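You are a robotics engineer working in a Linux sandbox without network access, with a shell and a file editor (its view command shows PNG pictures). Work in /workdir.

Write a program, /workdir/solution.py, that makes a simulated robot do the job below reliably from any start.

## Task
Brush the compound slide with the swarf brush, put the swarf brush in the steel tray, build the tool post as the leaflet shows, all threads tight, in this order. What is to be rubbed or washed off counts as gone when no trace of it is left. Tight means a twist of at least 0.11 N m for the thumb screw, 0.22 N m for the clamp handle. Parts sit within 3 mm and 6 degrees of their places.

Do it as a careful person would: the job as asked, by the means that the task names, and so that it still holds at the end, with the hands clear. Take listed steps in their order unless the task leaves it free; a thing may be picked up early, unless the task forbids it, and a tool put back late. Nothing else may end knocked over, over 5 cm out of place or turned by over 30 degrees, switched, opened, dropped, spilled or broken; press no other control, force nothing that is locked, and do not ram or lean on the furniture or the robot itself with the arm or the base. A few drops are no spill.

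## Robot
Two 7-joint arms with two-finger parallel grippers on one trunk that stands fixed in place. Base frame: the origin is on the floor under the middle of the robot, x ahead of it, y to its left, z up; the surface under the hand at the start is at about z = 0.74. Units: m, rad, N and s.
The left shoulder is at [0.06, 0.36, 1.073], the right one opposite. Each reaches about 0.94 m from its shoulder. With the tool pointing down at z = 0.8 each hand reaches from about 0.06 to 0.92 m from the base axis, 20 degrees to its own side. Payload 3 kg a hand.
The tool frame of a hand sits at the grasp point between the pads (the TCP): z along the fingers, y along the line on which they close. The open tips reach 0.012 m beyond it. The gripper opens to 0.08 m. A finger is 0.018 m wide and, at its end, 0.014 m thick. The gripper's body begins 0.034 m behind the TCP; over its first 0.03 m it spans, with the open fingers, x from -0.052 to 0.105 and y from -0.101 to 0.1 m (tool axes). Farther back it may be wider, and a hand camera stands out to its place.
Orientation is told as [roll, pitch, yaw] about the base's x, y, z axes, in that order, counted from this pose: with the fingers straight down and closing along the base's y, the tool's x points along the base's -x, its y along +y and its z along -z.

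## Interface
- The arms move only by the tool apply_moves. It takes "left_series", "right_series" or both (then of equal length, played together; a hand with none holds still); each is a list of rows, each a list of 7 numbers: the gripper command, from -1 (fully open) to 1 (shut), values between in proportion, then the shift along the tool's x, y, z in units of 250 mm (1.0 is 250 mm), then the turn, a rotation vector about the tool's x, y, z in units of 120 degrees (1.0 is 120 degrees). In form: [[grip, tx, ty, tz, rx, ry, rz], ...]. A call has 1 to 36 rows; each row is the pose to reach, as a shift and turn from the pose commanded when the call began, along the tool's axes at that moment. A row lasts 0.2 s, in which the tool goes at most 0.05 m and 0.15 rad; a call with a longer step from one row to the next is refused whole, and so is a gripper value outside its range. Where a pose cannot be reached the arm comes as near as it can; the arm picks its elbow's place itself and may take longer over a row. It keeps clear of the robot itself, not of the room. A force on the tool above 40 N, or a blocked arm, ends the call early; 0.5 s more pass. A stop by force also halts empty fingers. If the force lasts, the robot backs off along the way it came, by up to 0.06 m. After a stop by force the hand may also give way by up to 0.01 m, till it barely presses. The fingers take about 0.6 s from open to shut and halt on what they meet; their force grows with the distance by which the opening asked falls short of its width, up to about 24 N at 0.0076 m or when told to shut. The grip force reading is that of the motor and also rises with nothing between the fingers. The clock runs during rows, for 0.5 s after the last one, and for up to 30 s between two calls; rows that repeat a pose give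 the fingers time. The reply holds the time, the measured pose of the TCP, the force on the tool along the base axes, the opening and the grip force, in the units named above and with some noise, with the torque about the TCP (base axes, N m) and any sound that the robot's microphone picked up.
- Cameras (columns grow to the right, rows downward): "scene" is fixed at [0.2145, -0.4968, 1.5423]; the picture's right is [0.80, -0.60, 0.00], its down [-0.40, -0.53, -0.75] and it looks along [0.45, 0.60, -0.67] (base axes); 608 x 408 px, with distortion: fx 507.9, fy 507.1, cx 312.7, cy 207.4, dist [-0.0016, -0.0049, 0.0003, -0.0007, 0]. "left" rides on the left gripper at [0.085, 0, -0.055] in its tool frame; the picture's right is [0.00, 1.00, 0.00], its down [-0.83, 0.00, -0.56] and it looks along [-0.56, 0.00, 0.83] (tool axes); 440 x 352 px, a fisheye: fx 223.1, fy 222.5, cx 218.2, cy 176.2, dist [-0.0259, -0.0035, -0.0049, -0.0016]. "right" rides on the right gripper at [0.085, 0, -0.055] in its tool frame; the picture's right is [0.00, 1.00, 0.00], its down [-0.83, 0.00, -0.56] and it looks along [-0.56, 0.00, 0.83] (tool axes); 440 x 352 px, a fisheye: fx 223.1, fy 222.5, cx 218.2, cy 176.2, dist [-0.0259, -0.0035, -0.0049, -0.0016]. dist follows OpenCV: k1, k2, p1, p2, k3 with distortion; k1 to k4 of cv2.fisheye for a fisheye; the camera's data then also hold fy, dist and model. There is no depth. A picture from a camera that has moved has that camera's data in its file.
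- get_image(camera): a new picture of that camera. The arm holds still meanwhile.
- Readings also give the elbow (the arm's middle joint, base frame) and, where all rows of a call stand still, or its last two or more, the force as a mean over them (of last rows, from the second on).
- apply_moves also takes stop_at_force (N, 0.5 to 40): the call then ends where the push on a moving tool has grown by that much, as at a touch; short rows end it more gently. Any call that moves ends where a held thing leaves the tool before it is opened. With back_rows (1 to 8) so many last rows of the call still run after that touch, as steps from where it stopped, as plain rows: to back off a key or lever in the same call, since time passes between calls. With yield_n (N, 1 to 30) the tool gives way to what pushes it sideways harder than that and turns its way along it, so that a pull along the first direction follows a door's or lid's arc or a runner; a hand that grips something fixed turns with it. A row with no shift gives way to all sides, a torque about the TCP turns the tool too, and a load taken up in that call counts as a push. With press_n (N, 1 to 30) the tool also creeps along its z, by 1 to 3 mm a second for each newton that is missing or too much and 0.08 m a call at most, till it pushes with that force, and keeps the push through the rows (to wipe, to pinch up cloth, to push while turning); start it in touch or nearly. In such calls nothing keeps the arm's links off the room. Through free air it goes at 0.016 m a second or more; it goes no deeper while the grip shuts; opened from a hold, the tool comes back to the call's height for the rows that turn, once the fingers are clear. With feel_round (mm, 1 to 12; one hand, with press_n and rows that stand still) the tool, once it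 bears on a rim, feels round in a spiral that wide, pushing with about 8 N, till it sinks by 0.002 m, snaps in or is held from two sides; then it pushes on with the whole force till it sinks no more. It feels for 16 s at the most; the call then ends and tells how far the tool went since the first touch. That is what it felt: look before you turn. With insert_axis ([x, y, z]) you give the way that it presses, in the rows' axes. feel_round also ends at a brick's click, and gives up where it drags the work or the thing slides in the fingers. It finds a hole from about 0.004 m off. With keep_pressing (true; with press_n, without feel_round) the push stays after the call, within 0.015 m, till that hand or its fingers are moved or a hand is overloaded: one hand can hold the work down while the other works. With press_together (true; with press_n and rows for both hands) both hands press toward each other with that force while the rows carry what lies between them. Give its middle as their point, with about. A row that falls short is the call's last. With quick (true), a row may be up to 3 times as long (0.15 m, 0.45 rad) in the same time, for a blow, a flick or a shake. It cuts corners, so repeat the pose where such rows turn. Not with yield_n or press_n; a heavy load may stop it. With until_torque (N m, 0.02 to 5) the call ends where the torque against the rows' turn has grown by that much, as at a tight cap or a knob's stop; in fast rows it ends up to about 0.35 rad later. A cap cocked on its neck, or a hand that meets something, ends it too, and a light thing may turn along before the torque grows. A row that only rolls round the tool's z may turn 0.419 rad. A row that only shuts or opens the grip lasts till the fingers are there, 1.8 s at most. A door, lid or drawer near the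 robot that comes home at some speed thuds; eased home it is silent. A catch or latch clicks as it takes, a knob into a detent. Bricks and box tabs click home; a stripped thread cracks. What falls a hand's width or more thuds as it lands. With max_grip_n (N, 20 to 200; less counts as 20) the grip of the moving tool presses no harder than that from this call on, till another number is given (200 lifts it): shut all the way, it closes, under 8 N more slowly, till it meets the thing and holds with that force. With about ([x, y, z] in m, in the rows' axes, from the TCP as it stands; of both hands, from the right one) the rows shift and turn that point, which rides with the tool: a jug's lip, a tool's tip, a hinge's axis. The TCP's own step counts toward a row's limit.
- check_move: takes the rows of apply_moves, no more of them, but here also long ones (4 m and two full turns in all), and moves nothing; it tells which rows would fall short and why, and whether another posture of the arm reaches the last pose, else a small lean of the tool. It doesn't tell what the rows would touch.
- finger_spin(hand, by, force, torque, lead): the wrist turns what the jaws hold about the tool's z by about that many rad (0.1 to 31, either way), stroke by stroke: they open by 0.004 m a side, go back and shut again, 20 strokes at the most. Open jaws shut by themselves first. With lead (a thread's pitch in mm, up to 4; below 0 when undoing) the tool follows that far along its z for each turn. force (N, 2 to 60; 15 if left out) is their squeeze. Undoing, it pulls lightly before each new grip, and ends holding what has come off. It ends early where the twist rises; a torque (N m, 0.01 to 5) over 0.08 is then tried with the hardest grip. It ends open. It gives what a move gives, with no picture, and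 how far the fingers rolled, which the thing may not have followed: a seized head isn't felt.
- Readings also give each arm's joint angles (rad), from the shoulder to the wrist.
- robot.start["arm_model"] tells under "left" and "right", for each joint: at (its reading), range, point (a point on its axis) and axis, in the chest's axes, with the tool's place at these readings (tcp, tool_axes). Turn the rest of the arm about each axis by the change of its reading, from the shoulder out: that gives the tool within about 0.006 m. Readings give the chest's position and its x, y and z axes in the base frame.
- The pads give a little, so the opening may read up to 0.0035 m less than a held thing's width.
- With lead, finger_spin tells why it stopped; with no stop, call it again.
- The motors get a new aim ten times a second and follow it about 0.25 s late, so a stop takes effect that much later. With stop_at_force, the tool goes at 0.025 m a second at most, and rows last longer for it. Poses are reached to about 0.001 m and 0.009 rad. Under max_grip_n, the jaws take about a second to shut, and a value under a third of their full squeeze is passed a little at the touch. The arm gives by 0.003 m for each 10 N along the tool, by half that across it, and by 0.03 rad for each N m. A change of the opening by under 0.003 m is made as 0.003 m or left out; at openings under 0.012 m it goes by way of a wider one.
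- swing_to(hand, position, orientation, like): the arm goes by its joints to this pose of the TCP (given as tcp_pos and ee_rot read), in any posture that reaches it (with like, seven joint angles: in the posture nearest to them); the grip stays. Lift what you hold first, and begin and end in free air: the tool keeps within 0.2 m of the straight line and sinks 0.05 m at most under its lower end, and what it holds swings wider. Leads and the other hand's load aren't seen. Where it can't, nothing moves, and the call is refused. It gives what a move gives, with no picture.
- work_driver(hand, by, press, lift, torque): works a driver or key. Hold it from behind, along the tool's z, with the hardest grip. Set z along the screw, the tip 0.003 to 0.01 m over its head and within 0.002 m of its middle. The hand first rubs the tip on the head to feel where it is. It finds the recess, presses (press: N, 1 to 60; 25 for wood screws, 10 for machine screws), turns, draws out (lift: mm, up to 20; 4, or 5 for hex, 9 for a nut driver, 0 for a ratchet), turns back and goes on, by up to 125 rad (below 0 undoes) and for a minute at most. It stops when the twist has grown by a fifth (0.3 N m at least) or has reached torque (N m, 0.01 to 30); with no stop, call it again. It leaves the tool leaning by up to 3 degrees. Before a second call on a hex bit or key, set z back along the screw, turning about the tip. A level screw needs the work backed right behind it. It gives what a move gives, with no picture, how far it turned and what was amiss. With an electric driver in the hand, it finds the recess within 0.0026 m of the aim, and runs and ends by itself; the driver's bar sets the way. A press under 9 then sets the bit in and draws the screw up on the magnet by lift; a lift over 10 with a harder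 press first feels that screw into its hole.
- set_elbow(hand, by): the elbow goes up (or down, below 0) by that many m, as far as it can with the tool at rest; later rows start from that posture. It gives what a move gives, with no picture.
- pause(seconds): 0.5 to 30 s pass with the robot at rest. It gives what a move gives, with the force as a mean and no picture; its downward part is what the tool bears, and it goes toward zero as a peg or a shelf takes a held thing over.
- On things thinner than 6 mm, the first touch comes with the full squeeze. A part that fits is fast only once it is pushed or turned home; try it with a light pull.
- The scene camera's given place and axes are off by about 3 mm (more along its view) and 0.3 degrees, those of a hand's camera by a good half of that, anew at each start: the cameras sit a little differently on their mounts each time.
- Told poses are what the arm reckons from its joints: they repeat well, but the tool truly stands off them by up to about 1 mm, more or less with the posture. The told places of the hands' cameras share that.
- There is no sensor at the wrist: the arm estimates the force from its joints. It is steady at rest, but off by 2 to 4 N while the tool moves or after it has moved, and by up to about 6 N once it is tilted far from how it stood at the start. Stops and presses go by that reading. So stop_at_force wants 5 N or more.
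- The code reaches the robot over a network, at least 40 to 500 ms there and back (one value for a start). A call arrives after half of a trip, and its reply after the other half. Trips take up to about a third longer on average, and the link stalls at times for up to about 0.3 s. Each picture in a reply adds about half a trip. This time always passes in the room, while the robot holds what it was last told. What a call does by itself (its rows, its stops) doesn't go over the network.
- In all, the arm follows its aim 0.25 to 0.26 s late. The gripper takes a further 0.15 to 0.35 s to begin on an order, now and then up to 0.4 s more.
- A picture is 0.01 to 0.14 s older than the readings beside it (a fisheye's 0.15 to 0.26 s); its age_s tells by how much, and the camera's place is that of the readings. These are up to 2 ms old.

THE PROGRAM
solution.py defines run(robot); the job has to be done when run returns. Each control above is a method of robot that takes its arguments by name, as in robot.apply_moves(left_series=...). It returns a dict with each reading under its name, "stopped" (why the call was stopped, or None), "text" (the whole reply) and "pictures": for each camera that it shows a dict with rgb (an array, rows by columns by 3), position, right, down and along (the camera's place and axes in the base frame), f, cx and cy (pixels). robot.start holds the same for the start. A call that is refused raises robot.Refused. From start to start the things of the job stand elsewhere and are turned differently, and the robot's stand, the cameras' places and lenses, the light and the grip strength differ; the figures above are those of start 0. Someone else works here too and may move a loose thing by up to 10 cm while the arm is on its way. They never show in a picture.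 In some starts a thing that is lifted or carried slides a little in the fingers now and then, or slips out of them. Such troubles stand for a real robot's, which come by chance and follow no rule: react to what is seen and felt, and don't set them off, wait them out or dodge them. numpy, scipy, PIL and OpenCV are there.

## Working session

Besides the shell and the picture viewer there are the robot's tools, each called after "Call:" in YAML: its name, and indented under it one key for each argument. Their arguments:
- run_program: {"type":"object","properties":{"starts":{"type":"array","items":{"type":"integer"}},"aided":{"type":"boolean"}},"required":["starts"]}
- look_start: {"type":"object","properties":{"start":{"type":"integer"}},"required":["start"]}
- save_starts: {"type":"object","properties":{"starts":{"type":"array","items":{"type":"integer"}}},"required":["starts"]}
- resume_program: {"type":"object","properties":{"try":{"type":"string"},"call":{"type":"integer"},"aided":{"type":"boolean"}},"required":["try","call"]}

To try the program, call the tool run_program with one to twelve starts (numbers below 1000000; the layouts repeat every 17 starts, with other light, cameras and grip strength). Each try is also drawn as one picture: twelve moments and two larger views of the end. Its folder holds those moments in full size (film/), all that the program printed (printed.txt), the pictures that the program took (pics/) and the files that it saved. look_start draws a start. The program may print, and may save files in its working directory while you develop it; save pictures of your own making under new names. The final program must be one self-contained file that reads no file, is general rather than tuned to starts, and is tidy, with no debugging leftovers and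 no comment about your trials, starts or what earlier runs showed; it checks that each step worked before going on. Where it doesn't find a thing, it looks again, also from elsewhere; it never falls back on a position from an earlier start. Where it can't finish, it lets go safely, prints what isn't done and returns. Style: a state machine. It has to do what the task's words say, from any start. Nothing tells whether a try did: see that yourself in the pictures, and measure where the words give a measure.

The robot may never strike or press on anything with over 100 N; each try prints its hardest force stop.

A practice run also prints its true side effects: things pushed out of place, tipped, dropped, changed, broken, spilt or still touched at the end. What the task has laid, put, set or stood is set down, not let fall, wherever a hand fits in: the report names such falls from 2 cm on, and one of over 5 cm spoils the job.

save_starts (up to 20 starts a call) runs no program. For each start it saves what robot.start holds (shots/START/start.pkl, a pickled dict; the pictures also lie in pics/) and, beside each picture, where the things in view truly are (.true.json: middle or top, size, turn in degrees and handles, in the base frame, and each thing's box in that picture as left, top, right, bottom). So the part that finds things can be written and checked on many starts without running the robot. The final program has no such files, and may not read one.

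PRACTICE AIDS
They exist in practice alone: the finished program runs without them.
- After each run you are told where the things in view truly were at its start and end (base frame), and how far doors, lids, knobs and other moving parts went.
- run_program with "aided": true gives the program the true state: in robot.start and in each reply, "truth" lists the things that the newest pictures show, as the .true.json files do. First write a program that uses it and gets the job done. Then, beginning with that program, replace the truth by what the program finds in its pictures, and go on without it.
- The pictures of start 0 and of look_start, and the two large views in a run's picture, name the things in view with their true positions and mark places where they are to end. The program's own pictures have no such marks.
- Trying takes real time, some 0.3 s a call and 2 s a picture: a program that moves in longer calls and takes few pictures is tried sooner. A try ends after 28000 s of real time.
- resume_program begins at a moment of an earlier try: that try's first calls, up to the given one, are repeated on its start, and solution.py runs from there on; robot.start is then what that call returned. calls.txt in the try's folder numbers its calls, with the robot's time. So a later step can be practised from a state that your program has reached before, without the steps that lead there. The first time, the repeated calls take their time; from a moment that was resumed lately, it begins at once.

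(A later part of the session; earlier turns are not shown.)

```bash
cd /workdir; cat src/k*
```

```text
# ---------------------------------------------------------------- taking, placing and turning

SURVEY_LANES = {'left': (260, 130, 0), 'right': (-390, -260, -130)}
PITCH, MOST_TWIST, CLAMPING_TURN = 1.5, 0.6, 45
# Where else to try when a part lands on a rim: along the line of sight, which is less sure, and across it.
PECKS = np.array(sorted(((1.15 * (x + y % 2 / 2), y) for x in range(-6, 7) for y in range(-3, 4)),
                        key=lambda at: np.hypot(at[0], 1.4 * at[1]))[1:61])
# What tilts in the fingers once it has landed on a rim, and is then best laid down flat.
FLIMSY = (WASHER,)
# How far from the board's middle a thing that slips from the fingers is still safe from the table's edge.
INLAND = np.array([95, 330])


def spiral(hand, middle, angle, pitch=0.0, pace=21):
    """Poses that turn the hand clockwise about the vertical through a point, sinking by the pitch for each turn."""
    angles = np.linspace(0, angle, int(abs(angle) // (pace if hand[2, 2] < -0.9999 else min(pace, 8))) + 2)[1:]
    return [shift(z=-pitch * part / 360) @ twirled(hand, middle, -part) for part in angles]


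def clockwise(first, second):
    """The angle, from -90 on, by which the second direction lies clockwise of the first when seen from above."""
    return (np.degrees(np.arctan2(first[1], first[0]) - np.arctan2(second[1], second[0])) + 90) % 360 - 90


def lever_gap(grasps):
    """About the angle by which fingers at these poses on the handle's hub slip round it before one meets the lever."""
    return (heading(grasps) + 45) % 180


class Worker:
    """Works on the bench with one arm at a time, while the other one waits aside."""

    def __init__(self, robot):
        self.arms = [Arm(robot, 'left'), Arm(robot, 'right')]
        self.out, self.bench = list(self.arms), None

    def park(self, arm):
        if arm in self.out:
            terrain = self.bench.terrain(arm.load) if self.bench else Terrain(arm.pose[:3, 3], [])
            arm.travel(shift(470, 500 if arm.side == 'left' else -500, 1060) @ DOWN, terrain, 60)
            self.out.remove(arm)

    def use(self, arm):
        for other in self.arms:
            if other is not arm:
                self.park(other)
        self.out = [arm]

    def look(self, arm):
        view = arm.view()
        view.expect(self.bench.scene())
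        return view

    def look_from(self, arm, pose):
        """A view from this pose, or from one higher up and nearer the shoulder where that is needed."""
        inward, terrain = unit((arm.chain.points[0] - pose[:3, 3]) * (1, 1, 0)), self.bench.terrain(arm.load)
        poses = np.array([arm.raised(shift(*inward * way) @ pose, terrain) for way in range(0, 200, 20)])
        arm.travel(poses[np.argmin(arm.chain.solve(poses)[1] + 0.25 * np.arange(len(poses)))], terrain, 60)
        return self.look(arm)

    def look_around(self, aside):
        """Views of the whole bench from its near and from its far side, with their lanes shifted aside."""
        views = []
        for arm in sorted(self.arms, key=lambda arm: arm not in self.out):
            self.use(arm)
            arm.set_opening(WIDE_OPEN)
            lanes = SURVEY_LANES[arm.side]
            poses = [shift(-85, y + aside, 135) @ DOWN for y in lanes]
            poses += [shift(17, y + aside, 130) @ turn('y', -15) @ turn('z', 180) @ DOWN for y in lanes[::-1]]
            views += [self.look_from(arm, self.bench.board.pose @ pose) for pose in poses]
        return views

    def look_over(self, arm, hand):
        """Views of what is before the hand at this pose: from above on either side, and from close by."""
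        side = np.sign(dot(hand[:3, 1], arm.pose[:3, 3] - hand[:3, 3]) + 1e-9)
        poses = [shift(z=80) @ hand @ shift(y=80 * way) for way in (side, -side)]
        return [self.look_from(arm, pose) for pose in poses + [shift(z=25) @ hand @ shift(z=-BACK_OFF)]]

    def locate(self, thing, views):
        if not confirm(self.bench, thing, views):
            raise Setback(f'the {thing.kind.name} is no longer where it was')

    def locate_below(self, arm, thing, view):
        """Locate a thing in this view, or else from higher up."""
        above = shift(z=70) @ arm.pose
        for way in (0, 70, -70):
            if confirm(self.bench, thing, [view]):
                return
            view = self.look_from(arm, above @ shift(y=way))
        self.locate(thing, [view])

    def close_in(self, thing, route):
        """Look at the thing closely, following it if it lies otherwise than was thought; returns the pick."""
        views, sure = [], False
        while (pick := route.pick(thing)) and not sure and len(views) < 9:
            self.use(pick.arm)
            pick.arm.set_opening(max(pick.opening, 40))
            views += self.look_over(pick.arm, pick.hand)
            sure = confirm(self.bench, thing, views[-3:])
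            if not sure and not find_nearby(self.bench, thing, views):
                break
        if pick and sure:
            return pick
        self.bench.things.remove(thing)
        self.bench.mirages.append(thing)
        raise Setback(f'the {thing.kind.name} ' + ('is not where it was seen' if pick else 'cannot be got at'))

    def take(self, thing, route):
        """Grip the thing and lift it clear; returns the arm that holds it."""
        pick = self.close_in(thing, route)
        arm = pick.arm
        self.reach(arm, pick.hand, pick.opening)
        if pick.drag is not None:
            self.drag(arm, thing, pick.drag)
            raise Setback(f'the {thing.kind.name} had to be drawn into the open')
        arm.set_opening(0)
        trace('grip', thing.kind.name, arm.opening, 'for', pick.width, arm.force)
        missed = point_in(inv(arm.pose), pick.hand[:3, 3]) * (1, 0, 1)
        arm.square = arm.holds(pick.width)
        askew = arm.opening > 3 and abs(arm.opening - pick.width) < 8
        if not (arm.square or askew and arm.feel(shift(z=6) @ arm.pose, 2, 16)):
            raise Setback(f'the {thing.kind.name} is not between the fingers as meant')
        arm.load, arm.width = thing, pick.width if arm.square else arm.opening + 1
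        arm.hold = arm.grasped = shift(*missed) @ pick.hold
        self.lift(arm, route.terrain)
        self.feel_load(arm)
        return arm

    def lift(self, arm, terrain):
        """Raise the load clear of everything; from near the table's edge it goes in over the board on its way up."""
        board, start = self.bench.board.pose, shift(z=12) @ arm.pose
        place = point_in(inv(board), arm.load.place)[:2]
        inward, shares = board[:3, :2] @ (place.clip(-INLAND, INLAND) - place), np.arange(0, 1, 0.1)
        needed = arm.clear_heights(np.array([shift(*inward * share) @ start for share in shares]), terrain, 4) - start[2, 3]
        end = arm.raised(shift(*inward) @ start, terrain, max(needed.max(), 8))
        rise = ((needed - shares * (end - start)[2, 3]) / (1 - shares)).max()
        arm.move(shift(z=max(rise, 0)) @ start, end, stride=12, slack=20)

    def drag(self, arm, thing, way):
        """Press the shut fingertips lightly on a thing and draw it along."""
        arm.feel(shift(z=-12) @ arm.pose, 0.7)
        pressed = shift(z=-1.5) @ arm.pose
        arm.play([pressed] * 2 + between(pressed, shift(*way) @ pressed, 3), stop_at_force=3 * TOUCH)
        trace('dragged', arm.stopped, (arm.pose - pressed)[:3, 3], arm.force)
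        thing.pose = shift(*way) @ thing.pose
        self.let_go(arm, 0)

    def reach(self, arm, hand, opening):
        """Bring the opened fingers in along their length."""
        self.use(arm)
        before, terrain = hand @ shift(z=-BACK_OFF), self.bench.terrain()
        arm.set_opening(opening)
        arm.travel(arm.raised(before, terrain), terrain, 20)
        arm.move(before, stride=20)
        arm.feel(hand, 3, TOUCH + 2)
        trace('reached', arm.stopped or '', point_in(inv(arm.pose), hand[:3, 3]))
        if arm.short_of(hand) > 2.5:
            raise Setback('the fingers do not get round the thing')

    @staticmethod
    def feel_load(arm):
        if abs(arm.opening + 1 - arm.width) > 4:
            raise Setback(f'the {arm.load.kind.name} has slipped in the fingers')

    def check_load(self, arm):
        """Make sure that the load is still held, and see how; returns the view."""
        self.feel_load(arm)
        view = self.look(arm)
        check_hold(self.bench, arm, view)
        return view

    def carry(self, arm, route):
        """Bring the load over the place where it is best put, and make sure of both; returns the drop."""
        def hand():
            return shift(*drop.place.anchor.pose[:3, :3] @ drop.place.aside) @ drop.pose @ inv(arm.hold)

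        drop = route.drop(arm)
        for _ in range(4):
            planned = hand()
            arm.travel(arm.raised(planned, route.terrain), route.terrain, 20)
            view = self.check_load(arm)
            if drop.place.anchor is not self.bench.board:
                self.locate_below(arm, drop.place.anchor, view)
            change = step_between(planned, hand())
            if norm(change[:3]) < 3 and norm(change[3:]) < 0.08:
                return drop
            drop = route.drop(arm)
        raise Setback(f'the {arm.load.kind.name} does not keep still in the fingers')

    def bring(self, thing, goal, doubt):
        """Take a thing to its goal, by way of stops if need be; returns the arm, which still holds it, and the drop."""
        for _ in range(4):
            terrain = self.bench.terrain(thing)
            route = Route(thing.kind, goal, self.bench.stops(thing, terrain), terrain, self.arms, doubt)
            arm = next((arm for arm in self.arms if arm.load is thing), None) or self.take(thing, route)
            drop = self.deliver(arm, route)
            if drop.place is goal:
                return arm, drop
            self.leave(arm, drop)
        raise Setback(f'no hold is found to bring the {thing.kind.name} to its place')

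    def deliver(self, arm, route):
        """Carry the load on and, unless it is to work there, let it down; if it misses at first, look once more."""
        drop = self.carry(arm, route)
        if not drop.place.reaches and not self.lower(arm, drop, insist=False):
            drop = self.carry(arm, route)
            self.lower(arm, drop, insist=True)
        return drop

    def lower(self, arm, drop, insist):
        """Let the load down until it bears at its place, feeling for the way in where it catches above that.

        Unless told to insist, it gives up, and tells so, if the load lands on the first rim.
        """
        place, goal = drop.place, drop.pose @ inv(arm.hold)
        start, free = shift(*place.anchor.pose[:3, :3] @ place.aside) @ goal, max(place.catches, default=8) + 7
        arm.move(*(shift(z=height) @ start for height in (max(arm.pose[2, 3] - goal[2, 3], free), free + 12, free)))
        if any(place.aside):
            self.slide_in(arm, shift(z=2.5) @ start, shift(z=2.5) @ goal)
        across = unit(goal[:3, 1] * (1, 1, 0))
        pecks = PECKS[:12] if arm.load.kind in FLIMSY else PECKS
        shifts = iter([shift(*aside) for aside in pecks @ [np.cross(across, UP), across]])
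        twirls = iter([twirled(np.eye(4), drop.pose[:3, 3], way * angle) for angle in (2, 4, 6, 8) for way in (1, -1)])
        aim, jams, home = goal, 0, drop.lift + (3.5 if place.catches else 15)
        while (height := self.sink(arm, aim, place.catches)) > home or drop.run and not self.thread_on(arm, drop.run):
            rims = [catch for catch in place.catches if -6 < height - catch < (np.inf if catch == place.catches[0] else 3)]
            if rims and rims[0] == place.catches[0] and not insist:
                return False
            if rims:
                changes = twirls if place.keyed and rims[0] == place.catches[-1] else shifts
                aim = self.peck(arm, (change @ goal for change in changes), height)
            elif place.catches and (jams := jams + 1) < 5:
                arm.feel(shift(z=max(height - 8, -2)) @ aim, 0.7, 2 * TOUCH)
                trace('pushed', (arm.pose - aim)[:3, 3], arm.force)
            else:
                raise Setback(f'the {arm.load.kind.name} does not go down to its place')
        if place.catches and not drop.run:
            self.check_load(arm)
            off, tilt = norm(arm.load.place - drop.pose[:3, 3]), angle_between(arm.load.pose[:3, 2], drop.pose[:3, 2])
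            if off > drop.lift + 7 or tilt > 20:
                raise Setback(f'the {arm.load.kind.name} has given way in the fingers')
        return True

    @staticmethod
    def slide_in(arm, start, end):
        arm.feel(start, 4)
        arm.feel(end, 1.5)
        trace('slid in', arm.stopped, (arm.pose - end)[:3, 3], arm.force)
        if arm.short_of(end) > 2.5:
            raise Setback(f'the {arm.load.kind.name} does not go into its slot')

    @staticmethod
    def sink(arm, aim, catches):
        """Go down, slowest past the catches, until the load bears or is past the aim; returns the height over that."""
        heights = [arm.pose[2, 3] - aim[2, 3]]
        while heights[-1] > -4:
            heights.append(heights[-1] - (0.7 if any(-3 < heights[-1] - catch < 5 for catch in (*catches, 0)) else 2.2))
        arm.play([shift(z=height) @ aim for height in heights + heights[-1:]], stop_at_force=TOUCH)
        trace('sank', (arm.stopped or 'free')[:18], (arm.pose - aim)[:3, 3], arm.force, arm.opening)
        return arm.pose[2, 3] - aim[2, 3]

    @staticmethod
    def peck(arm, aims, height):
        """Try the aims gently in turn, from a rim at this height; returns the first at which the load goes in."""
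        for aim in aims:
            lifted = shift(z=aim[2, 3] + height + 2 - arm.pose[2, 3]) @ arm.pose
            poses = [lifted] * 2 + [shift(z=height + above) @ aim for above in (2, 2, 0.5, -1, -2.2, -2.2)]
            arm.play(poses, stop_at_force=3 * TOUCH)
            trace('peck', (arm.pose - aim)[:3, 3] - height * UP, arm.force, arm.stopped)
            if arm.pose[2, 3] - aim[2, 3] < height - 1.6:
                return aim
        raise Setback(f'the {arm.load.kind.name} does not find its way in')

    def thread_on(self, arm, run):
        """Turn the load by the run, and tell whether it then withstands a light pull; if not, turn it back."""
        start, middle = arm.pose, arm.load.place
        self.stroke(arm, middle, run)
        lifted = shift(z=5) @ arm.pose
        arm.feel(lifted, 0.7)
        caught = arm.short_of(lifted) > 3.3
        trace('pulled', caught, arm.short_of(lifted), arm.force)
        if not caught:
            arm.move(lifted, shift(z=5) @ start)
        return caught

    @staticmethod
    def let_go(arm, opening):
        arm.set_opening(opening)
        arm.load = None
        arm.move(arm.pose @ shift(z=-BACK_OFF), stride=10, slack=10)

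    def leave(self, arm, drop):
        thing = arm.load
        self.let_go(arm, drop.opening)
        thing.pose = drop.pose

    def lose_load(self, arm):
        """Reckon that what the hand held has fallen straight down, which is where to look for it first."""
        thing, arm.load = arm.load, None
        if thing:
            thing.pose = min(thing.pose, self.bench.terrain(thing).settled(thing.kind, thing.pose[None])[0],
                             key=lambda pose: pose[2, 3])

    def put_away(self, arm, doubt):
        """Set the load down at a stop, or, if it is not held as it should be, by touch on a bare spot."""
        thing, terrain = arm.load, self.bench.terrain(arm.load)
        arm.move(arm.raised(arm.pose, terrain, 10), stride=10, slack=30)
        stops = (self.bench.clearings(thing.kind, terrain) if thing.kind in FLIMSY else []) + self.bench.stops(thing, terrain)
        try:
            if not stops:
                raise Setback(f'no place is found to put the {thing.kind.name}')
            self.feel_load(arm)
            self.leave(arm, self.deliver(arm, Route(thing.kind, stops[0], stops[1:], terrain, self.arms, doubt)))
        except Setback:
            spots = apply(self.bench.board.pose, self.bench.bare_spots(terrain))
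            spot = min(spots, key=lambda spot: norm(spot - arm.chain.points[0]))
            hand = shift(*spot) @ turn('z', heading(arm.pose @ DOWN)) @ DOWN
            arm.travel(arm.raised(hand, terrain, 60), terrain, 20)
            arm.feel(hand, 2.5)
            self.let_go(arm, arm.opening + 12)

    def look_at_swarf(self, arm, vantage, terrain):
        slide = self.bench.the(SLIDE)
        arm.travel(arm.raised(slide.pose @ vantage, terrain), terrain, 60)
        view = self.check_load(arm)
        self.locate(slide, [view])
        view.expect(self.bench.scene())
        return swarf_grain(slide, view)

    @staticmethod
    def sweep(arm, drop, deeper):
        """One bout of strokes to and fro over the swarf."""
        slide, terrain = drop.place.anchor, drop.route.terrain
        middle = shift(z=drop.lift - deeper) @ drop.local @ inv(arm.hold)
        arm.travel(arm.raised(slide.pose @ middle, terrain), terrain, 20)
        arm.move(slide.pose @ middle, stride=10, slack=10)
        arm.move(*[slide.pose @ shift(*corner) @ middle for corner in [*STROKES, (0, 0)]], stride=16, slack=10)
        arm.move(shift(z=40) @ arm.pose, stride=16, slack=20)

    def best_grip(self, part, doubt, threaded=False, by_lever=False):
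        """The cost and the pick of the best grip on a part that is fitted, and how far the part can be turned then."""
        grasps = grasps_of(part.kind)
        upright = np.flatnonzero((grasps.poses[:, 2, 2] < -0.78) & (grasps.widths == grasps.widths[0]))
        firm = upright[np.argsort(grasps.costs[upright])[:700]]
        grasps = Grasps(grasps.poses[firm], grasps.widths[firm], grasps.costs[firm])
        place = Place(part, SPINS if threaded else symmetries(part.kind), threaded=threaded)
        table = Table(place, grasps, self.bench.terrain(part), self.arms)
        costs = table.costs[..., :len(symmetries(part.kind))] + (grasps.costs + doubt(*table.costs.shape[:2]))[..., None]
        costs += [[[2 * (arm not in self.out)]] for arm in self.arms]
        if by_lever:
            gaps = lever_gap(grasps.poses)[:, None]
            costs += np.where(15 * table.runs[..., :1] > gaps + 30, (gaps / 35) ** 2, 30)
        cost, index = cheapest(costs)
        opening = np.roll(table.openings[index[1]], -index[2])[:table.runs[index] + 1].min()
        trace('plan stroke', self.arms[index[0]].side, cost, 'tilt', angle_between(table.hands[index[1:]][:3, 2], -UP), 'run', 15 * table.runs[index], 'opening', opening, grasps.poses[index[1]][:3, 3], heading(grasps.poses[index[1]]))
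        pick = Pick(self.arms[index[0]], table.hands[index[1:]], opening, inv(grasps.poses[index[1]]), grasps.widths[0])
        return cost, pick, 15 * table.runs[index]

    def reach_fitted(self, part, doubt, threaded=False, by_lever=False):
        """Bring the fingers round a part that is fitted; returns the pick, and how far the part can be turned then."""
        cost, pick, run = self.best_grip(part, doubt, threaded, by_lever)
        if np.isinf(cost):
            raise Setback(f'no way is found to grip the {part.kind.name}')
        self.reach(pick.arm, pick.hand, pick.opening)
        return pick, run

    def reach_screw(self, screw, doubt):
        """Bring the fingers round a screw to turn it, after a look at the turret, which swivels when screws are turned."""
        pick = self.best_grip(screw, doubt, threaded=True)[1]
        self.use(pick.arm)
        self.locate_below(pick.arm, self.bench.the(TURRET), self.look_from(pick.arm, pick.hand @ shift(z=-BACK_OFF)))
        return self.reach_fitted(screw, doubt, threaded=True)

    @staticmethod
    def grip_anew(pick, part, angle=0.0, snatch=0.0):
        """Take the opened fingers round a part to this angle from the pick, and shut them.

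        With a snatch they shut while the hand is already turning on by that much, which bites harder than a steady grip.
        """
        arm, start = pick.arm, twirled(pick.hand, part.place, -angle)
        here = arm.aim @ arm.offset
        turned = clockwise(pick.hand[:3, 1], here[:3, 1]) - angle
        back = [here, here, *spiral(start, part.place, turned)[::-1], start]
        onward = spiral(start, part.place, snatch, pace=max(snatch / 6.5, 1))
        arm.follow(back + onward, 4, [pick.opening] * len(back) + [0])
        trace('grip', part.kind.name, arm.opening, arm.force)
        if not arm.holds(pick.width):
            raise Setback(f'the {part.kind.name} is not between the fingers as meant')

    @staticmethod
    def stroke(arm, middle, run, twist=MOST_TWIST, pace=21):
        """Turn the hand about a point by the run, or until it is resisted with the twist; returns the angle."""
        start = arm.pose
        arm.play(spiral(start, middle, run, PITCH, pace), until_torque=twist)
        trace('stroke', twist, run, clockwise(start[:3, 1], arm.pose[:3, 1]), 'force', arm.force, 'STOP' if arm.stopped else '')
        return clockwise(start[:3, 1], arm.pose[:3, 1])

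    def nudge(self, part, pose, doubt):
        """Grip a fitted part and slide it the little way to this pose, or else just swivel it by one of its screws."""
        handholds = [thing for thing in self.bench.group(part) if thing is part or thing.kind is SCREW]
        held = min(handholds, key=lambda thing: self.best_grip(thing, doubt)[0] + 3 * (thing is not part))
        if held is not part:
            pose = shift(*part.place - pose[:3, 3]) @ pose
        pick, _ = self.reach_fitted(held, doubt)
        self.grip_anew(pick, held)
        pick.arm.feel(pose @ inv(part.pose) @ pick.hand, 1, 2 * TOUCH)
        self.bench.move(part, pose)
        self.let_go(pick.arm, pick.opening)

    def look_at_post(self):
        """Views of the tool post from the near side, by the arm that is at work."""
        arm, middle = self.out[0], self.bench.the(TURRET).place
        arm.set_opening(WIDE_OPEN)
        return [self.look_from(arm, shift(*middle + (-30, way, 110)) @ turn('z', -way / 2) @ DOWN) for way in (70, 0, -70)]
```

```bash
cd /workdir; cat src/h*
```

```text
# ---------------------------------------------------------------- choosing grasps and ways

@dataclass
class Pinch:
    """Two opposite faces to hold a thing by, along the y of this pose; half is their size along x and z."""
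    pose: np.ndarray
    width: float
    half: tuple
    cost: float = 0.0


TOOL_PINCHES = [Pinch(shift(x), 12, (7, 6)) for x in (-44, 0, 43)]
PINCHES = {
    BRUSH: [Pinch(shift(-28), 17.8, (12, 4.5)), Pinch(shift(-56), 17.8, (6, 4.5), 2), Pinch(shift(-84), 20, (6, 4.5), 3),
            Pinch(shift(30), 38, (10, 6.5), 4)],
    PIN: [Pinch(shift(), 8, (0, 10)), Pinch(turn('x', 90), 21, (3, 3), 3)],
    SLEEVE: [Pinch(shift(), 20, (0, 20)), Pinch(turn('x', 90), 42, (9, 9), 3)],
    TURRET: [Pinch(shift(z=14), 58, (28, 7))],
    RED_TOOL: TOOL_PINCHES,
    BLUE_TOOL: TOOL_PINCHES,
    SCREW: [Pinch(shift(), 18, (0, 5.5)), Pinch(shift(z=-19), 7.5, (0, 12), 3),
            Pinch(shift(-6.3) @ turn('y', -90) @ turn('z', 90), 12, (3.5, 2.4), 3),
            Pinch(shift(z=-35.5) @ turn('y', -80.2) @ shift(20.5) @ turn('z', 90), 44, (2.5, 3), 6)],
    WASHER: [Pinch(shift(), 26, (1, 2))],
    COLLAR: [Pinch(shift(), 24, (0, 7)), Pinch(turn('x', 90), 14, (9, 9), 3)],
    HANDLE: [Pinch(shift(z=-6) @ turn('z', angle), 28, (0, 11), abs(angle) / 150)
             for angle in (0, 35, -35, 65, -65, 78, -78, 90)] + [Pinch(turn('x', 90), 36, (10, 10), 3)],
}
SLANTS = (5, 12, 20, 30, 37, 45, 52, 60, 75, 90, 105, 120, 135, 150, 165)
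DEPTHS = (0, 3, 5.5, 7.5, 9, 10.5, 12, 13.5, 15, 16.5)
SPINS = np.array([turn('z', -angle) for angle in range(0, 360, 15)])
DOWN = turn('y', 180)
# The width to appraise shut fingers with, which leaves them no room to open, and how many poses go at a time.
SHUT, BATCH = -5, 1200


@dataclass
class Grasps:
    """Poses of the hand in a thing's frame, the widths that it meets there, and how poor each hold is."""
    poses: np.ndarray
    widths: np.ndarray
    costs: np.ndarray


def pinch_poses(kind, pinch, awkward):
    """Poses of the hand in the pinch's frame, in one stack for each way that it may point."""
    along = pinch.pose[2, 2] > 0.5
    slants = [0] + [side * slant for slant in SLANTS for side in (-1, 1) if slant <= 90 or kind is SCREW and along]
    rolls = (0,) if kind.repeat <= 180 and along else (0, 180)
    anchors = np.array([shift(z=z) for z in ticks(pinch.half[1], 9)])
    asides, depths = ((-6, -3, 0, 3, 6), DEPTHS) if awkward else ((0,), DEPTHS[:7])
    offsets = np.array([shift(aside, 0, -depth) for aside in asides for depth in depths])
    return [np.concatenate(anchors[:, None] @ turn('y', 180 - slant) @ turn('z', roll) @ offsets)
            for slant in slants for roll in rolls]


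def pinch_grasps(kind, pinch, poses):
    """Those of the poses at which the pads get a hold and the hand is clear of the thing, with widths and costs."""
    patch = np.array([(x, 0, z) for x in ticks(pinch.half[0], 1.5) for z in ticks(pinch.half[1], 0.5)])
    on_pad = apply(inv(poses), patch)[..., ::2] - PAD_MIDDLE
    touching = (np.abs(on_pad) < PAD_HALF - 0.8).all(2)[..., None]
    middle = (on_pad * touching).sum(1) / (touching.sum(1) + 1e-9)
    extent = np.sqrt(12 * ((on_pad - middle[:, None]) ** 2 * touching).sum((1, 2)) / (touching.sum((1, 2)) + 1e-9))
    costs = pinch.cost + 3 * np.maximum(1 - extent / 10, 0) + 0.5 * (norm(middle) / 8) ** 2
    least, firm = {WASHER: (1.9, 2), PIN: (2.9, 3)}.get(kind, (2.9, 6))
    costs += np.maximum(firm - extent, 0)
    poses, costs = pinch.pose @ poses[extent > least], costs[extent > least]
    points = apply(inv(poses), kind.skin[0][thinned(len(kind.skin[0]), 300)])
    points = np.concatenate([points, points + 14 * UP], 1)
    clear = np.min([shape.distance(points).min(1) for shape in hand_kind(pinch.width + 5).shapes], 0) > 1
    return poses[clear], np.full(clear.sum(), float(pinch.width)), costs[clear]


@cache
def grasps_of(kind, awkward=False):
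    """The usual holds on a kind of thing, or a choice that also has those with just an edge of the pads."""
    stacks = [pinch_grasps(kind, pinch, poses) for pinch in PINCHES[kind] for poses in pinch_poses(kind, pinch, awkward)]
    columns = [np.concatenate(parts) for parts in zip(*stacks)]
    kept = np.sort(np.random.default_rng(0).permutation(len(columns[0]))[:5000])
    return Grasps(*(column[kept] for column in columns))


def symmetries(kind):
    """The turns that leave a thing as it is."""
    spins = SPINS[::int(kind.repeat // 15) or 1]
    return np.concatenate([spins, spins @ turn('x', 180)]) if kind in REVERSIBLE else spins


def alike(kind, poses):
    """For each pair of poses: whether a thing lies the same way in both."""
    axes = poses[:, :3, 2] if kind.repeat == 0 else poses[:, :3, :3].reshape(-1, 9)
    return norm(axes[:, None] - axes) < 0.01


@dataclass(eq=False)
class Place:
    """Poses in another thing's frame, all as good as each other, where a thing is or may go.

    The hand has to fit in at the shifts in reaches as well. The thing comes down shifted aside, and may catch at
    the heights in catches; where it is keyed, it takes a turn to get past the last of them. Where it is threaded,
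    the hand should be able to turn on through the following poses. A bare place takes a thing however it is
    held. Then is where the thing goes next, with the same hold if that can be.
    """
    anchor: Thing
    poses: np.ndarray
    catches: tuple = ()
    reaches: tuple = ()
    aside: tuple = (0, 0, 0)
    keyed: bool = False
    threaded: bool = False
    bare: bool = False
    then: 'Place' = None


def room_for(points, terrain, margins, gaps):
    """For each set of points: the widest margin within which all tops stay the matching gap below them."""
    room, left = np.zeros(len(points)), np.arange(len(points))
    for margin, gap in zip(margins, gaps):
        left = left[(points[left, :, 2] - terrain.height(points[left], margin)).min(1) > gap]
        room[left] = margin
    return room


def appraise(hands, widths, terrain, arms):
    """For poses of the hand: their cost for each arm, the fingers' room, and the angle of each arm's last joint."""
    if len(hands) > BATCH:
        batches = [appraise(hands[i:i + BATCH], widths[i:i + BATCH], terrain, arms) for i in range(0, len(hands), BATCH)]
        return [np.concatenate(parts, -1) for parts in zip(*batches)]
    tilt, sideways = angle_between(hands[:, :3, 2], -UP), np.degrees(np.arcsin(np.abs(hands[:, 2, 1]).clip(0, 1)))
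    cost = np.where((tilt < 68) & (sideways < 32), (tilt / 45) ** 2 + (sideways / 18) ** 2, np.inf)
    room = np.zeros(len(hands))
    for width in np.unique(widths):
        some = np.flatnonzero(np.isfinite(cost) & (widths == width))
        points = apply(hands[some], finger_points(width, width + 5))
        room[some] = room_for(points, terrain, (1, 2, 4, 7), [-0.5] * 4)
        cost[some] += np.interp(room[some], (1, 2, 4, 7), (2.5, 1, 0.3, 0), left=np.inf)
        cost[some] += np.interp((points[..., 2] - terrain.height(points, 1)).min(1), (0, 1, 3), (1.5, 0.5, 0))
    some = np.flatnonzero(np.isfinite(cost))
    clear = room_for(apply(hands[some], BODY_POINTS), terrain, (2, 7), (2, 6))
    cost[some] += np.interp(clear, (2, 7), (1.5, 0), left=np.inf)
    some = np.flatnonzero(np.isfinite(cost))
    costs, rolls = np.full((len(arms), len(hands)), np.inf), np.zeros((len(arms), len(hands)))
    for i, arm in enumerate(arms if len(some) else []):
        joints, strain = arm.chain.solve(hands[some])
        clear = room_for(arm.chain.wrist_points(joints), terrain, [12], [5]) > 0
        costs[i, some], rolls[i, some] = np.where(clear, cost[some] + strain, np.inf), joints[:, 6]
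    return costs, room, rolls


class Table:
    """The cost of having the hand at a place, by arm, grasp and pose of the place.

    With a skew the hand is turned off by that angle about the vertical, and closing it turns the thing after it.
    Where the thing may catch, the camera should look down on the place, or it cannot tell how far off that is.
    """

    def __init__(self, place, grasps, terrain, arms, skew=0):
        self.hands = place.anchor.pose @ place.poses @ grasps.poses[:, None]
        self.hands[..., :3, :3] = turn('z', skew)[:3, :3] @ self.hands[..., :3, :3]
        shape = self.hands.shape[:2]
        widths, self.costs = np.repeat(grasps.widths + abs(skew) / 2, shape[1]), 0
        for reach in dict.fromkeys((*place.reaches, place.aside, (0, 0, 0))):
            hands = shift(*place.anchor.pose[:3, :3] @ reach) @ self.hands
            costs, room, rolls = appraise(hands.reshape(-1, 4, 4), widths, terrain, arms)
            self.costs = np.maximum(self.costs, costs.reshape(-1, *shape) + (abs(skew) / 12) ** 3)
        if place.catches:
            self.costs += np.interp((self.hands @ CAMERA.pose)[..., 2, 2], (-0.45, 0), (0, 1))
        self.openings = np.minimum(widths + 4 + room * 1.3, WIDE_OPEN).reshape(shape)
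        self.rolls, self.runs = rolls.reshape(-1, *shape), np.zeros(self.costs.shape, int)
        if place.threaded:
            self.weigh_runs()

    def weigh_runs(self):
        """Count how many poses on the hand can turn from each, and favour the long runs."""
        going, worst = np.isfinite(self.costs), self.costs
        for ahead in range(1, 13):
            later, jump = np.roll(self.costs, -ahead, 2), np.roll(self.rolls, -ahead, 2) - np.roll(self.rolls, 1 - ahead, 2)
            going = going & (later < self.costs + 1.6) & (np.abs(jump) < 1)
            self.runs, worst = self.runs + going, np.where(going, np.maximum(worst, later), worst)
        self.costs = np.where(self.runs > 1, worst + 12 / (self.runs + 1), np.inf)


def cheapest(costs):
    index = np.unravel_index(np.argmin(costs), costs.shape)
    return costs[index], index


@dataclass
class Pick:
    """The arm, the pose and the opening to come with; the thing's pose in the hand and its width afterwards.

    With a drag the thing is not gripped, but drawn along by that shift under the shut fingertips.
    """
    arm: Arm
    hand: np.ndarray
    opening: float = 0.0
    hold: np.ndarray = None
    width: float = None
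    drag: np.ndarray = None


@dataclass
class Drop:
    """The place and its pose to put a thing at, and the opening to let go with.

    The hand may be stopped short of it by the lift, and can turn the thing on from there by the run.
    """
    route: 'Route'
    place: Place
    local: np.ndarray
    opening: float
    lift: float
    run: float

    @property
    def pose(self):
        return self.place.anchor.pose @ self.local


class Route:
    """The ways for a thing to its goal, directly or by setting it down at stops and taking it anew."""
    HOP, GOOD_ENOUGH, CORNERED, DEAD_END = 3.0, 4.0, 22.0, 50.0
    LIFTS = (0, 2, 5, 10, 16)

    def __init__(self, kind, goal, stops, terrain, arms, doubt):
        self.kind, self.goal, self.stops, self.terrain, self.arms = kind, goal, stops, terrain, arms
        self.doubt = doubt
        self.consider(grasps_of(kind))

    def consider(self, grasps):
        self.grasps, self.flaws = grasps, grasps.costs + self.doubt(len(self.arms), len(grasps.costs))
        self.arrival = self.table(self.goal).costs.min(2)
        if self.goal.then:
            self.arrival += np.minimum(self.table(self.goal.then).costs.min(2), self.HOP)
        vars(self).pop('onward', None)

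    def table(self, place):
        return Table(place, self.grasps, self.terrain, self.arms)

    @cached_property
    def onward(self):
        """The least cost to the goal by arm and grasp, and for each stop that of going on from each of its poses."""
        tables = {stop: self.table(stop).costs for stop in self.stops}
        ahead, onward = self.arrival, {}
        for _ in range(3):
            for stop, costs in tables.items():
                leaving = (costs + (self.flaws + ahead)[..., None]).min((0, 1)) + self.HOP + 1.5 * stop.bare
                onward[stop] = np.where(alike(self.kind, stop.poses), leaving, np.inf).min(1)
            ahead = np.min([ahead] + [(costs + onward[stop]).min(2) for stop, costs in tables.items()], 0)
        return ahead, onward

    def pick(self, thing):
        """The best way, if there is any, to take the thing."""
        offers = []
        for skew in (0, 15, -15, 30, -30) if thing.kind.repeat == 0 else (0,):
            table = Table(Place(thing, symmetries(thing.kind)), self.grasps, self.terrain, self.arms, skew)
            costs = table.costs + self.flaws[..., None]
            for i, arm in enumerate(self.arms):
                costs[i] += 0.1 * np.abs(table.rolls[i] - arm.joints[6])
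            cost, index = cheapest(costs + self.arrival[..., None])
            if not cost < costs.min() + self.GOOD_ENOUGH:
                cost, index = cheapest(costs + np.minimum(self.onward[0], self.DEAD_END)[..., None])
            offers.append((cost, index, table))
            if np.isfinite(cost) and costs[index] < self.GOOD_ENOUGH:
                break
        cost, (arm, grasp, variant), table = min(offers, key=lambda offer: offer[0])
        cramped = cost > self.DEAD_END or table.costs[arm, grasp, variant] > self.GOOD_ENOUGH
        if cramped and self.grasps is grasps_of(self.kind):
            self.consider(grasps_of(self.kind, awkward=True))
            return self.pick(thing)
        cornered = table.costs[arm, grasp, variant] > self.CORNERED - 9 * self.doubt() or self.terrain.covers(thing)
        if cornered and (drag := self.drag(thing)):
            return drag
        if np.isinf(cost):
            return None
        trace('pick', thing.kind.name, self.arms[arm].side, 'cost', cost, 'at pick', table.costs[arm, grasp, variant], 'flaw', self.flaws[arm, grasp], 'arrival', self.arrival[arm, grasp], 'tilt', angle_between(table.hands[grasp, variant][:3, 2], -UP), 'grasp', self.grasps.poses[grasp][:3, 3], self.grasps.poses[grasp][:3, 2], self.grasps.widths[grasp], table.openings[grasp, variant])
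        return Pick(self.arms[arm], table.hands[grasp, variant], table.openings[grasp, variant],
                    inv(self.grasps.poses[grasp]), self.grasps.widths[grasp])

    def drag(self, thing):
        """The best way, if there is any, to draw a cornered thing toward where the board is bare."""
        points, upward = apply(thing.pose, thing.kind.skin[0]), unit(thing.kind.skin[1]) @ thing.pose[2, :3]
        tops = points[(upward > 0.65) & (points[:, 2] > Terrain(thing.place, [thing]).height(points, 3) - 2.5)]
        tips = np.array([DOWN @ turn('y', slant) @ shift(9 * np.sign(slant), aside, -12.2)
                         for slant in range(-60, 61, 15) for aside in (0, -4, 4, -8, 8)])
        ways, around = 32 * circle(1, 0.4), np.vstack([radius * circle(1, 0.4) for radius in (6, 14, 25, 40)])
        offers = []
        for top in tops[thinned(len(tops), 30)]:
            hands = np.concatenate(shift(*top) @ SPINS[:, None] @ tips)
            hands = hands[np.argsort(appraise(hands, np.full(len(hands), SHUT), self.terrain, self.arms)[0].min(0))[:100]]
            crowding = np.abs(self.terrain.height(top + ways[:, None] + around) - self.terrain.level).clip(0, 30).mean(1) / 2
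            crowding += 2 * self.doubt(len(ways)) + 0.15 * (tops[:, 2].max() - top[2])
            for way in np.argsort(crowding)[:6]:
                passing = np.concatenate([shift(*ways[way] * share) @ hands for share in (0, 0.5, 1)])
                costs = appraise(passing, np.full(len(passing), SHUT), self.terrain, self.arms)[0]
                cost, (arm, hand) = cheapest(costs.reshape(-1, 3, len(hands)).max(1) + crowding[way])
                offers.append((cost, Pick(self.arms[arm], shift(z=7) @ hands[hand], drag=ways[way])))
        cost, pick = min(offers, key=lambda offer: offer[0], default=(np.inf, None))
        trace('drag', cost, pick and (pick.arm.side, pick.hand[:3, 3].round(), pick.hand[:3, 2].round(2), pick.hand[:3, 1].round(2), pick.drag.round()))
        return pick if np.isfinite(cost) else None

    def drop(self, arm):
        """Where this arm, with the hold that it has, does best to put the thing."""
        grasp = Grasps(inv(arm.hold)[None], np.array([arm.width]), np.zeros(1))

        def offer(place, onward, lift):
            raised = replace(place, poses=shift(z=lift) @ place.poses)
            table = Table(raised, grasp, self.terrain, [arm])
            cost, index = cheapest(table.costs + onward + lift + 0.1 * np.abs(table.rolls - arm.joints[6]))
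            return cost, Drop(self, place, place.poses[index[2]], table.openings[index[1:]], lift, 15 * table.runs[index])

        offers = [offer(self.goal, 0, lift) for lift in self.LIFTS[:2 if self.goal.catches else None] if arm.square]
        if min((cost for cost, _ in offers), default=np.inf) > self.GOOD_ENOUGH + 2:
            offers += [offer(stop, np.minimum(onward, self.DEAD_END), lift) for stop, onward in self.onward[1].items()
                       for lift in self.LIFTS if arm.square or stop.bare]
        cost, drop = min(offers, key=lambda offer: offer[0], default=(np.inf, None))
        if np.isinf(cost):
            raise Setback(f'no place is found to put the {arm.load.kind.name}')
        trace('drop', 'goal' if drop.place is self.goal else 'stop', cost, drop.pose[:3, 3], 'tilt', angle_between((drop.pose @ inv(arm.hold))[:3, 2], -UP), 'run', drop.run, 'lift', drop.lift)
        return drop
```

```bash
cd /workdir; cat tools/plan.py; cat tools/x_hub.py; cat tools/x_tight.py; cat tools/build.py
```

```text
exec(open('/workdir/tools/dev.py').read())
TRACE=False
nod=lambda *s: np.zeros(s)
def one(L):
    b,arms=bench_of(L); out=[]; t0=time.time()
    def bring(th,goal,keep=False):
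        s=th.kind.name.split()[-1 if th.kind not in(RED_TOOL,BLUE_TOOL) else 0][:3]+':'; p0=point_in(inv(b.board.pose),th.place).round().astype(int).tolist()
        try:
            for hop in range(4):
                T=b.terrain(th); R=Route(th.kind,goal,b.stops(th,T),T,arms,nod)
                p=R.pick(th)
                if p is None or p.drag is not None: raise Setback("nopick" if p is None else "drag")
                arm,G,hand,w=p.arm,inv(p.hold),p.hand,p.width; arm.load=th; arm.hold=inv(G); arm.width=w; arm.square=True
                c=appraise(hand[None],np.array([w]),T,[arm])[0][0,0]
                d=R.drop(arm); place,pose=d.place,d.local; th.pose=place.anchor.pose@pose; h2=th.pose@G; arm.load=None
                c2=appraise(h2[None],np.array([w]),T,[arm])[0][0,0]
                s+=f"{arm.side[0]}{angle_between(hand[:3,2],-UP):.0f}/{angle_between(h2[:3,2],-UP):.0f}"+(f"({c:.0f},{c2:.0f})" if max(c,c2)>3 else '')+('' if w==PINCHES[th.kind][0].width else f'w{w:.0f}')+('' if R.grasps is grasps_of(th.kind) else f'AWK{R.grasps.costs[np.argmin(np.abs(R.grasps.poses-G).sum((1,2)))]:.1f}')+(f'^{d.lift}' if d.lift else '')+('' if place is goal else '>S>' if place.catches else '>F>')
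                if place is goal: break
        except Setback as e: s+='FAIL'+str(e)[:8]+str(p0); th.pose=goal.anchor.pose@goal.poses[0]
        out.append(s)
    br=b.the(BRUSH); p=br.pose; bring(br,b.sweep(b.terrain(br))); br.pose=p; bring(br,b.tray_place())
    for seat in SEATS:
        th=b.spare(seat.kind)[0]; bring(th,b.goal(seat)); b.fitted[seat]=th
        if seat.kind is TURRET: th.pose=b.seat_pose(seat)
        if seat.twist:
            T=b.terrain(th); t=Table(Place(th,SPINS,threaded=True),grasps_of(th.kind),T,arms); c,i=cheapest((t.costs+grasps_of(th.kind).costs[:,None])[:,:,:(1 if seat.kind is HANDLE else 24)])
            out[-1]+=f'[{t.runs[i]*15}@{angle_between(t.hands[i[1:]][:3,2],-UP):.0f},{c:.0f}]'; th.pose=b.seat_pose(seat)
    print(f'L{L} {time.time()-t0:.0f}s',' '.join(out),flush=True)
from multiprocessing import Pool
cv2.setNumThreads(1)
t=time.time(); print({k.name:len(grasps_of(k).poses) for k in PINCHES},time.time()-t)
Pool(2).map(one,list(map(int,sys.argv[1].split(','))) if len(sys.argv)>1 else range(17),1)
def _ty(t):
    import re
    m = re.search(r'yaw \S+/(\S+)', _true(t)); return float(m[1]) if m and m[1] != 'None' else np.nan
_Y0 = {}
def _wrap(name):
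    old = getattr(Job, name)
    def new(self):
        seat = self.step.seat; nxt = old(self)
        if seat.twist and _D['truth']:
            s, t = self.bench.fitted[seat], self.bench.the(seat.carrier); i = SEATS.index(seat) - 5; rel = _ty(s) - _ty(t)
            if name == 'fit': _Y0[i] = rel + 360 * self.turned[seat]
            trace('REL', i, name, 'past', (_Y0.get(i, np.nan) - rel + 180) % 360 - 180, 'carrier', _ty(t))
        return nxt
    setattr(Job, name, new)
for _n in ('fit', 'screw_in', 'tighten', 'run_down', 'clamp'): _wrap(_n)
_all_steps = all_steps
def all_steps():
    return [s for s in _all_steps() if s.seat and s.seat.kind not in (SCREW, *TOOLS) and s.state is not State.ALIGN or s.state is State.INSPECT]
_read = Arm.read
def _read2(self, reply):
    _read(self, reply); self.torque = np.array(reply[f'{self.side}_wrist_torque'])
Arm.read = _read2
_stroke = Worker.stroke
def _stroke2(arm, *a):
    before = arm.torque; r = _stroke(arm, *a); trace('  torque', before, arm.torque, 'opening', arm.opening); return r
Worker.stroke = staticmethod(_stroke2)
def _rel(self, name):
    s, t = self.bench.fitted[SEATS[-1]], self.bench.the(SLIDE)
    trace('REL', name, 'past', (_Y0.get(6, np.nan) - (_ty(s) - _ty(t)) + 180) % 360 - 180, 'carrier', _ty(t))
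_run_down = Job.run_down
def _rd(self):
    if not self.turned[SEATS[-1]]: _Y0[6] = _Y0.get(6, np.nan) + self.count_turn(SEATS[-1])
    return _run_down(self)
Job.run_down = _rd
_inspect = Job.inspect
def _more(self):
    Job.inspect = _inspect
    seat = SEATS[-1]; handle = self.bench.fitted[seat]
    self.swing(seat, 30, 0.44); _rel(self, 'again')
    self.unproven = seat, handle
    pick, run = self.reach_fitted(handle, self.doubt, threaded=True, by_lever=True)
    gap = lever_gap(inv(pick.hold)); self.grip_anew(pick, handle); swung = 0; t0 = pick.arm.torque[2]
    trace('stepwise gap', gap)
    while swung < min(gap + 30, run) and abs(pick.arm.torque[2] - t0) < 0.8: swung += self.stroke(pick.arm, handle.place, 5, 2, 2)
    self.let_go(pick.arm, pick.opening); self.prove(pick.arm); self.count_turn(seat); _rel(self, 'stepwise')
    return _inspect(self)
Job.inspect = _more
def _ty(t):
    import re
    m = re.search(r'yaw \S+/(\S+)', _true(t)); return float(m[1]) if m and m[1] != 'None' else np.nan
_Y0 = {}
def _wrap(name):
    old = getattr(Job, name)
    def new(self):
        seat = self.step.seat; nxt = old(self)
        if seat.twist and _D['truth']:
            s, t = self.bench.fitted[seat], self.bench.the(seat.carrier); i = SEATS.index(seat) - 5; rel = _ty(s) - _ty(t)
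            if name == 'fit': _Y0[i] = rel + 360 * self.turned[seat]
            trace('REL', i, name, 'past', (_Y0.get(i, np.nan) - rel + 180) % 360 - 180, 'carrier', _ty(t))
        return nxt
    setattr(Job, name, new)
for _n in ('fit', 'screw_in', 'tighten', 'run_down', 'clamp'): _wrap(_n)
"""build.py [final | <run folder> <call>]"""
import sys,glob,re
src=''.join(open(f).read() for f in sorted(glob.glob('/workdir/src/[a-y]_*.py')))
if sys.argv[1:2]==['final']:
    src=re.sub(r'(?m)^ *(trace|seen|offered|enter|swarfed)\(.*\n','',src)
else:
    res=f"'/workdir/runs/{sys.argv[1]}/state{int(sys.argv[2]):04d}.pkl'" if len(sys.argv)>2 and sys.argv[1]!='-' else 'None'
    src+=open('/workdir/tools/hooks.py').read()+f'RESUME={res}\n'+(open(sys.argv[3]).read() if len(sys.argv)>3 else '')
compile(src,'solution.py','exec'); open('/workdir/solution.py','w').write(src); print(len(src.split('\n')),'lines')
```

```bash
cd /workdir; export OMP_NUM_THREADS=1 OPENBLAS_NUM_THREADS=1; cp -r src /tmp/src_c15
time timeout 560 python3 tools/plan.py 2>&1 | sed -E 's/(bru|pin|sle|tur|red|blu|scr):[^ ]* //g'
```

```text
{'swarf brush': 803, 'index pin': 576, 'centre sleeve': 1139, 'tool turret': 294, 'red tool': 672, 'blue tool': 672, 'thumb screw': 747, 'thrust washer': 126, 'spacing collar': 857, 'clamp handle': 2480} 3.502210855484009
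L1 31s was:l3/0 col:l0/0 han:r27/30[180@0,1]
L0 52s was:l4/0 col:l20/20 han:r27/30[180@0,1]
L2 36s was:l8/5 col:l5/5 han:r17/20[180@5,1]
L3 54s was:r3/0 col:r30/30(2,4) han:r4/0[180@0,1]
L4 54s was:l4/0 col:r20/20AWK0.8>S>l12/12 han:r27/30[180@0,1]
L5 51s was:l2/0 col:l0/0 han:r26/30[180@0,1]
L6 40s was:l8/5 col:l60/30(3,4) han:l34/37[120@20,2]
L7 47s was:l3/0 col:l12/12 han:r12/3>F>l30/60[180@0,1]
L8 51s was:l4/0 col:l0/0 han:r26/30[180@0,1]
L9 33s was:r2/5 col:r38/12 han:r17/20[180@0,1]
L10 53s was:l3/0 col:l0/0 han:r27/30[180@0,1]
L11 32s was:r3/0 col:r0/0 han:r32/60[180@0,1]
L12 29s was:r3/5 col:r52/52(4,2)>S>r5/5 han:r17/20[180@0,1]
L13 55s was:l7/5 col:r20/20 han:r35/60[180@0,1]
L14 52s was:l3/0 col:r30/60>S>l12/12 han:r26/30[180@0,1]
L15 34s was:l7/5 col:r20/20 han:l31/60[180@0,1]
L16 33s was:l3/0 col:r0/0>S>l12/12 han:r26/30[180@5,1]
real	6m24.019s
user	11m57.023s
sys	0m18.557s
```

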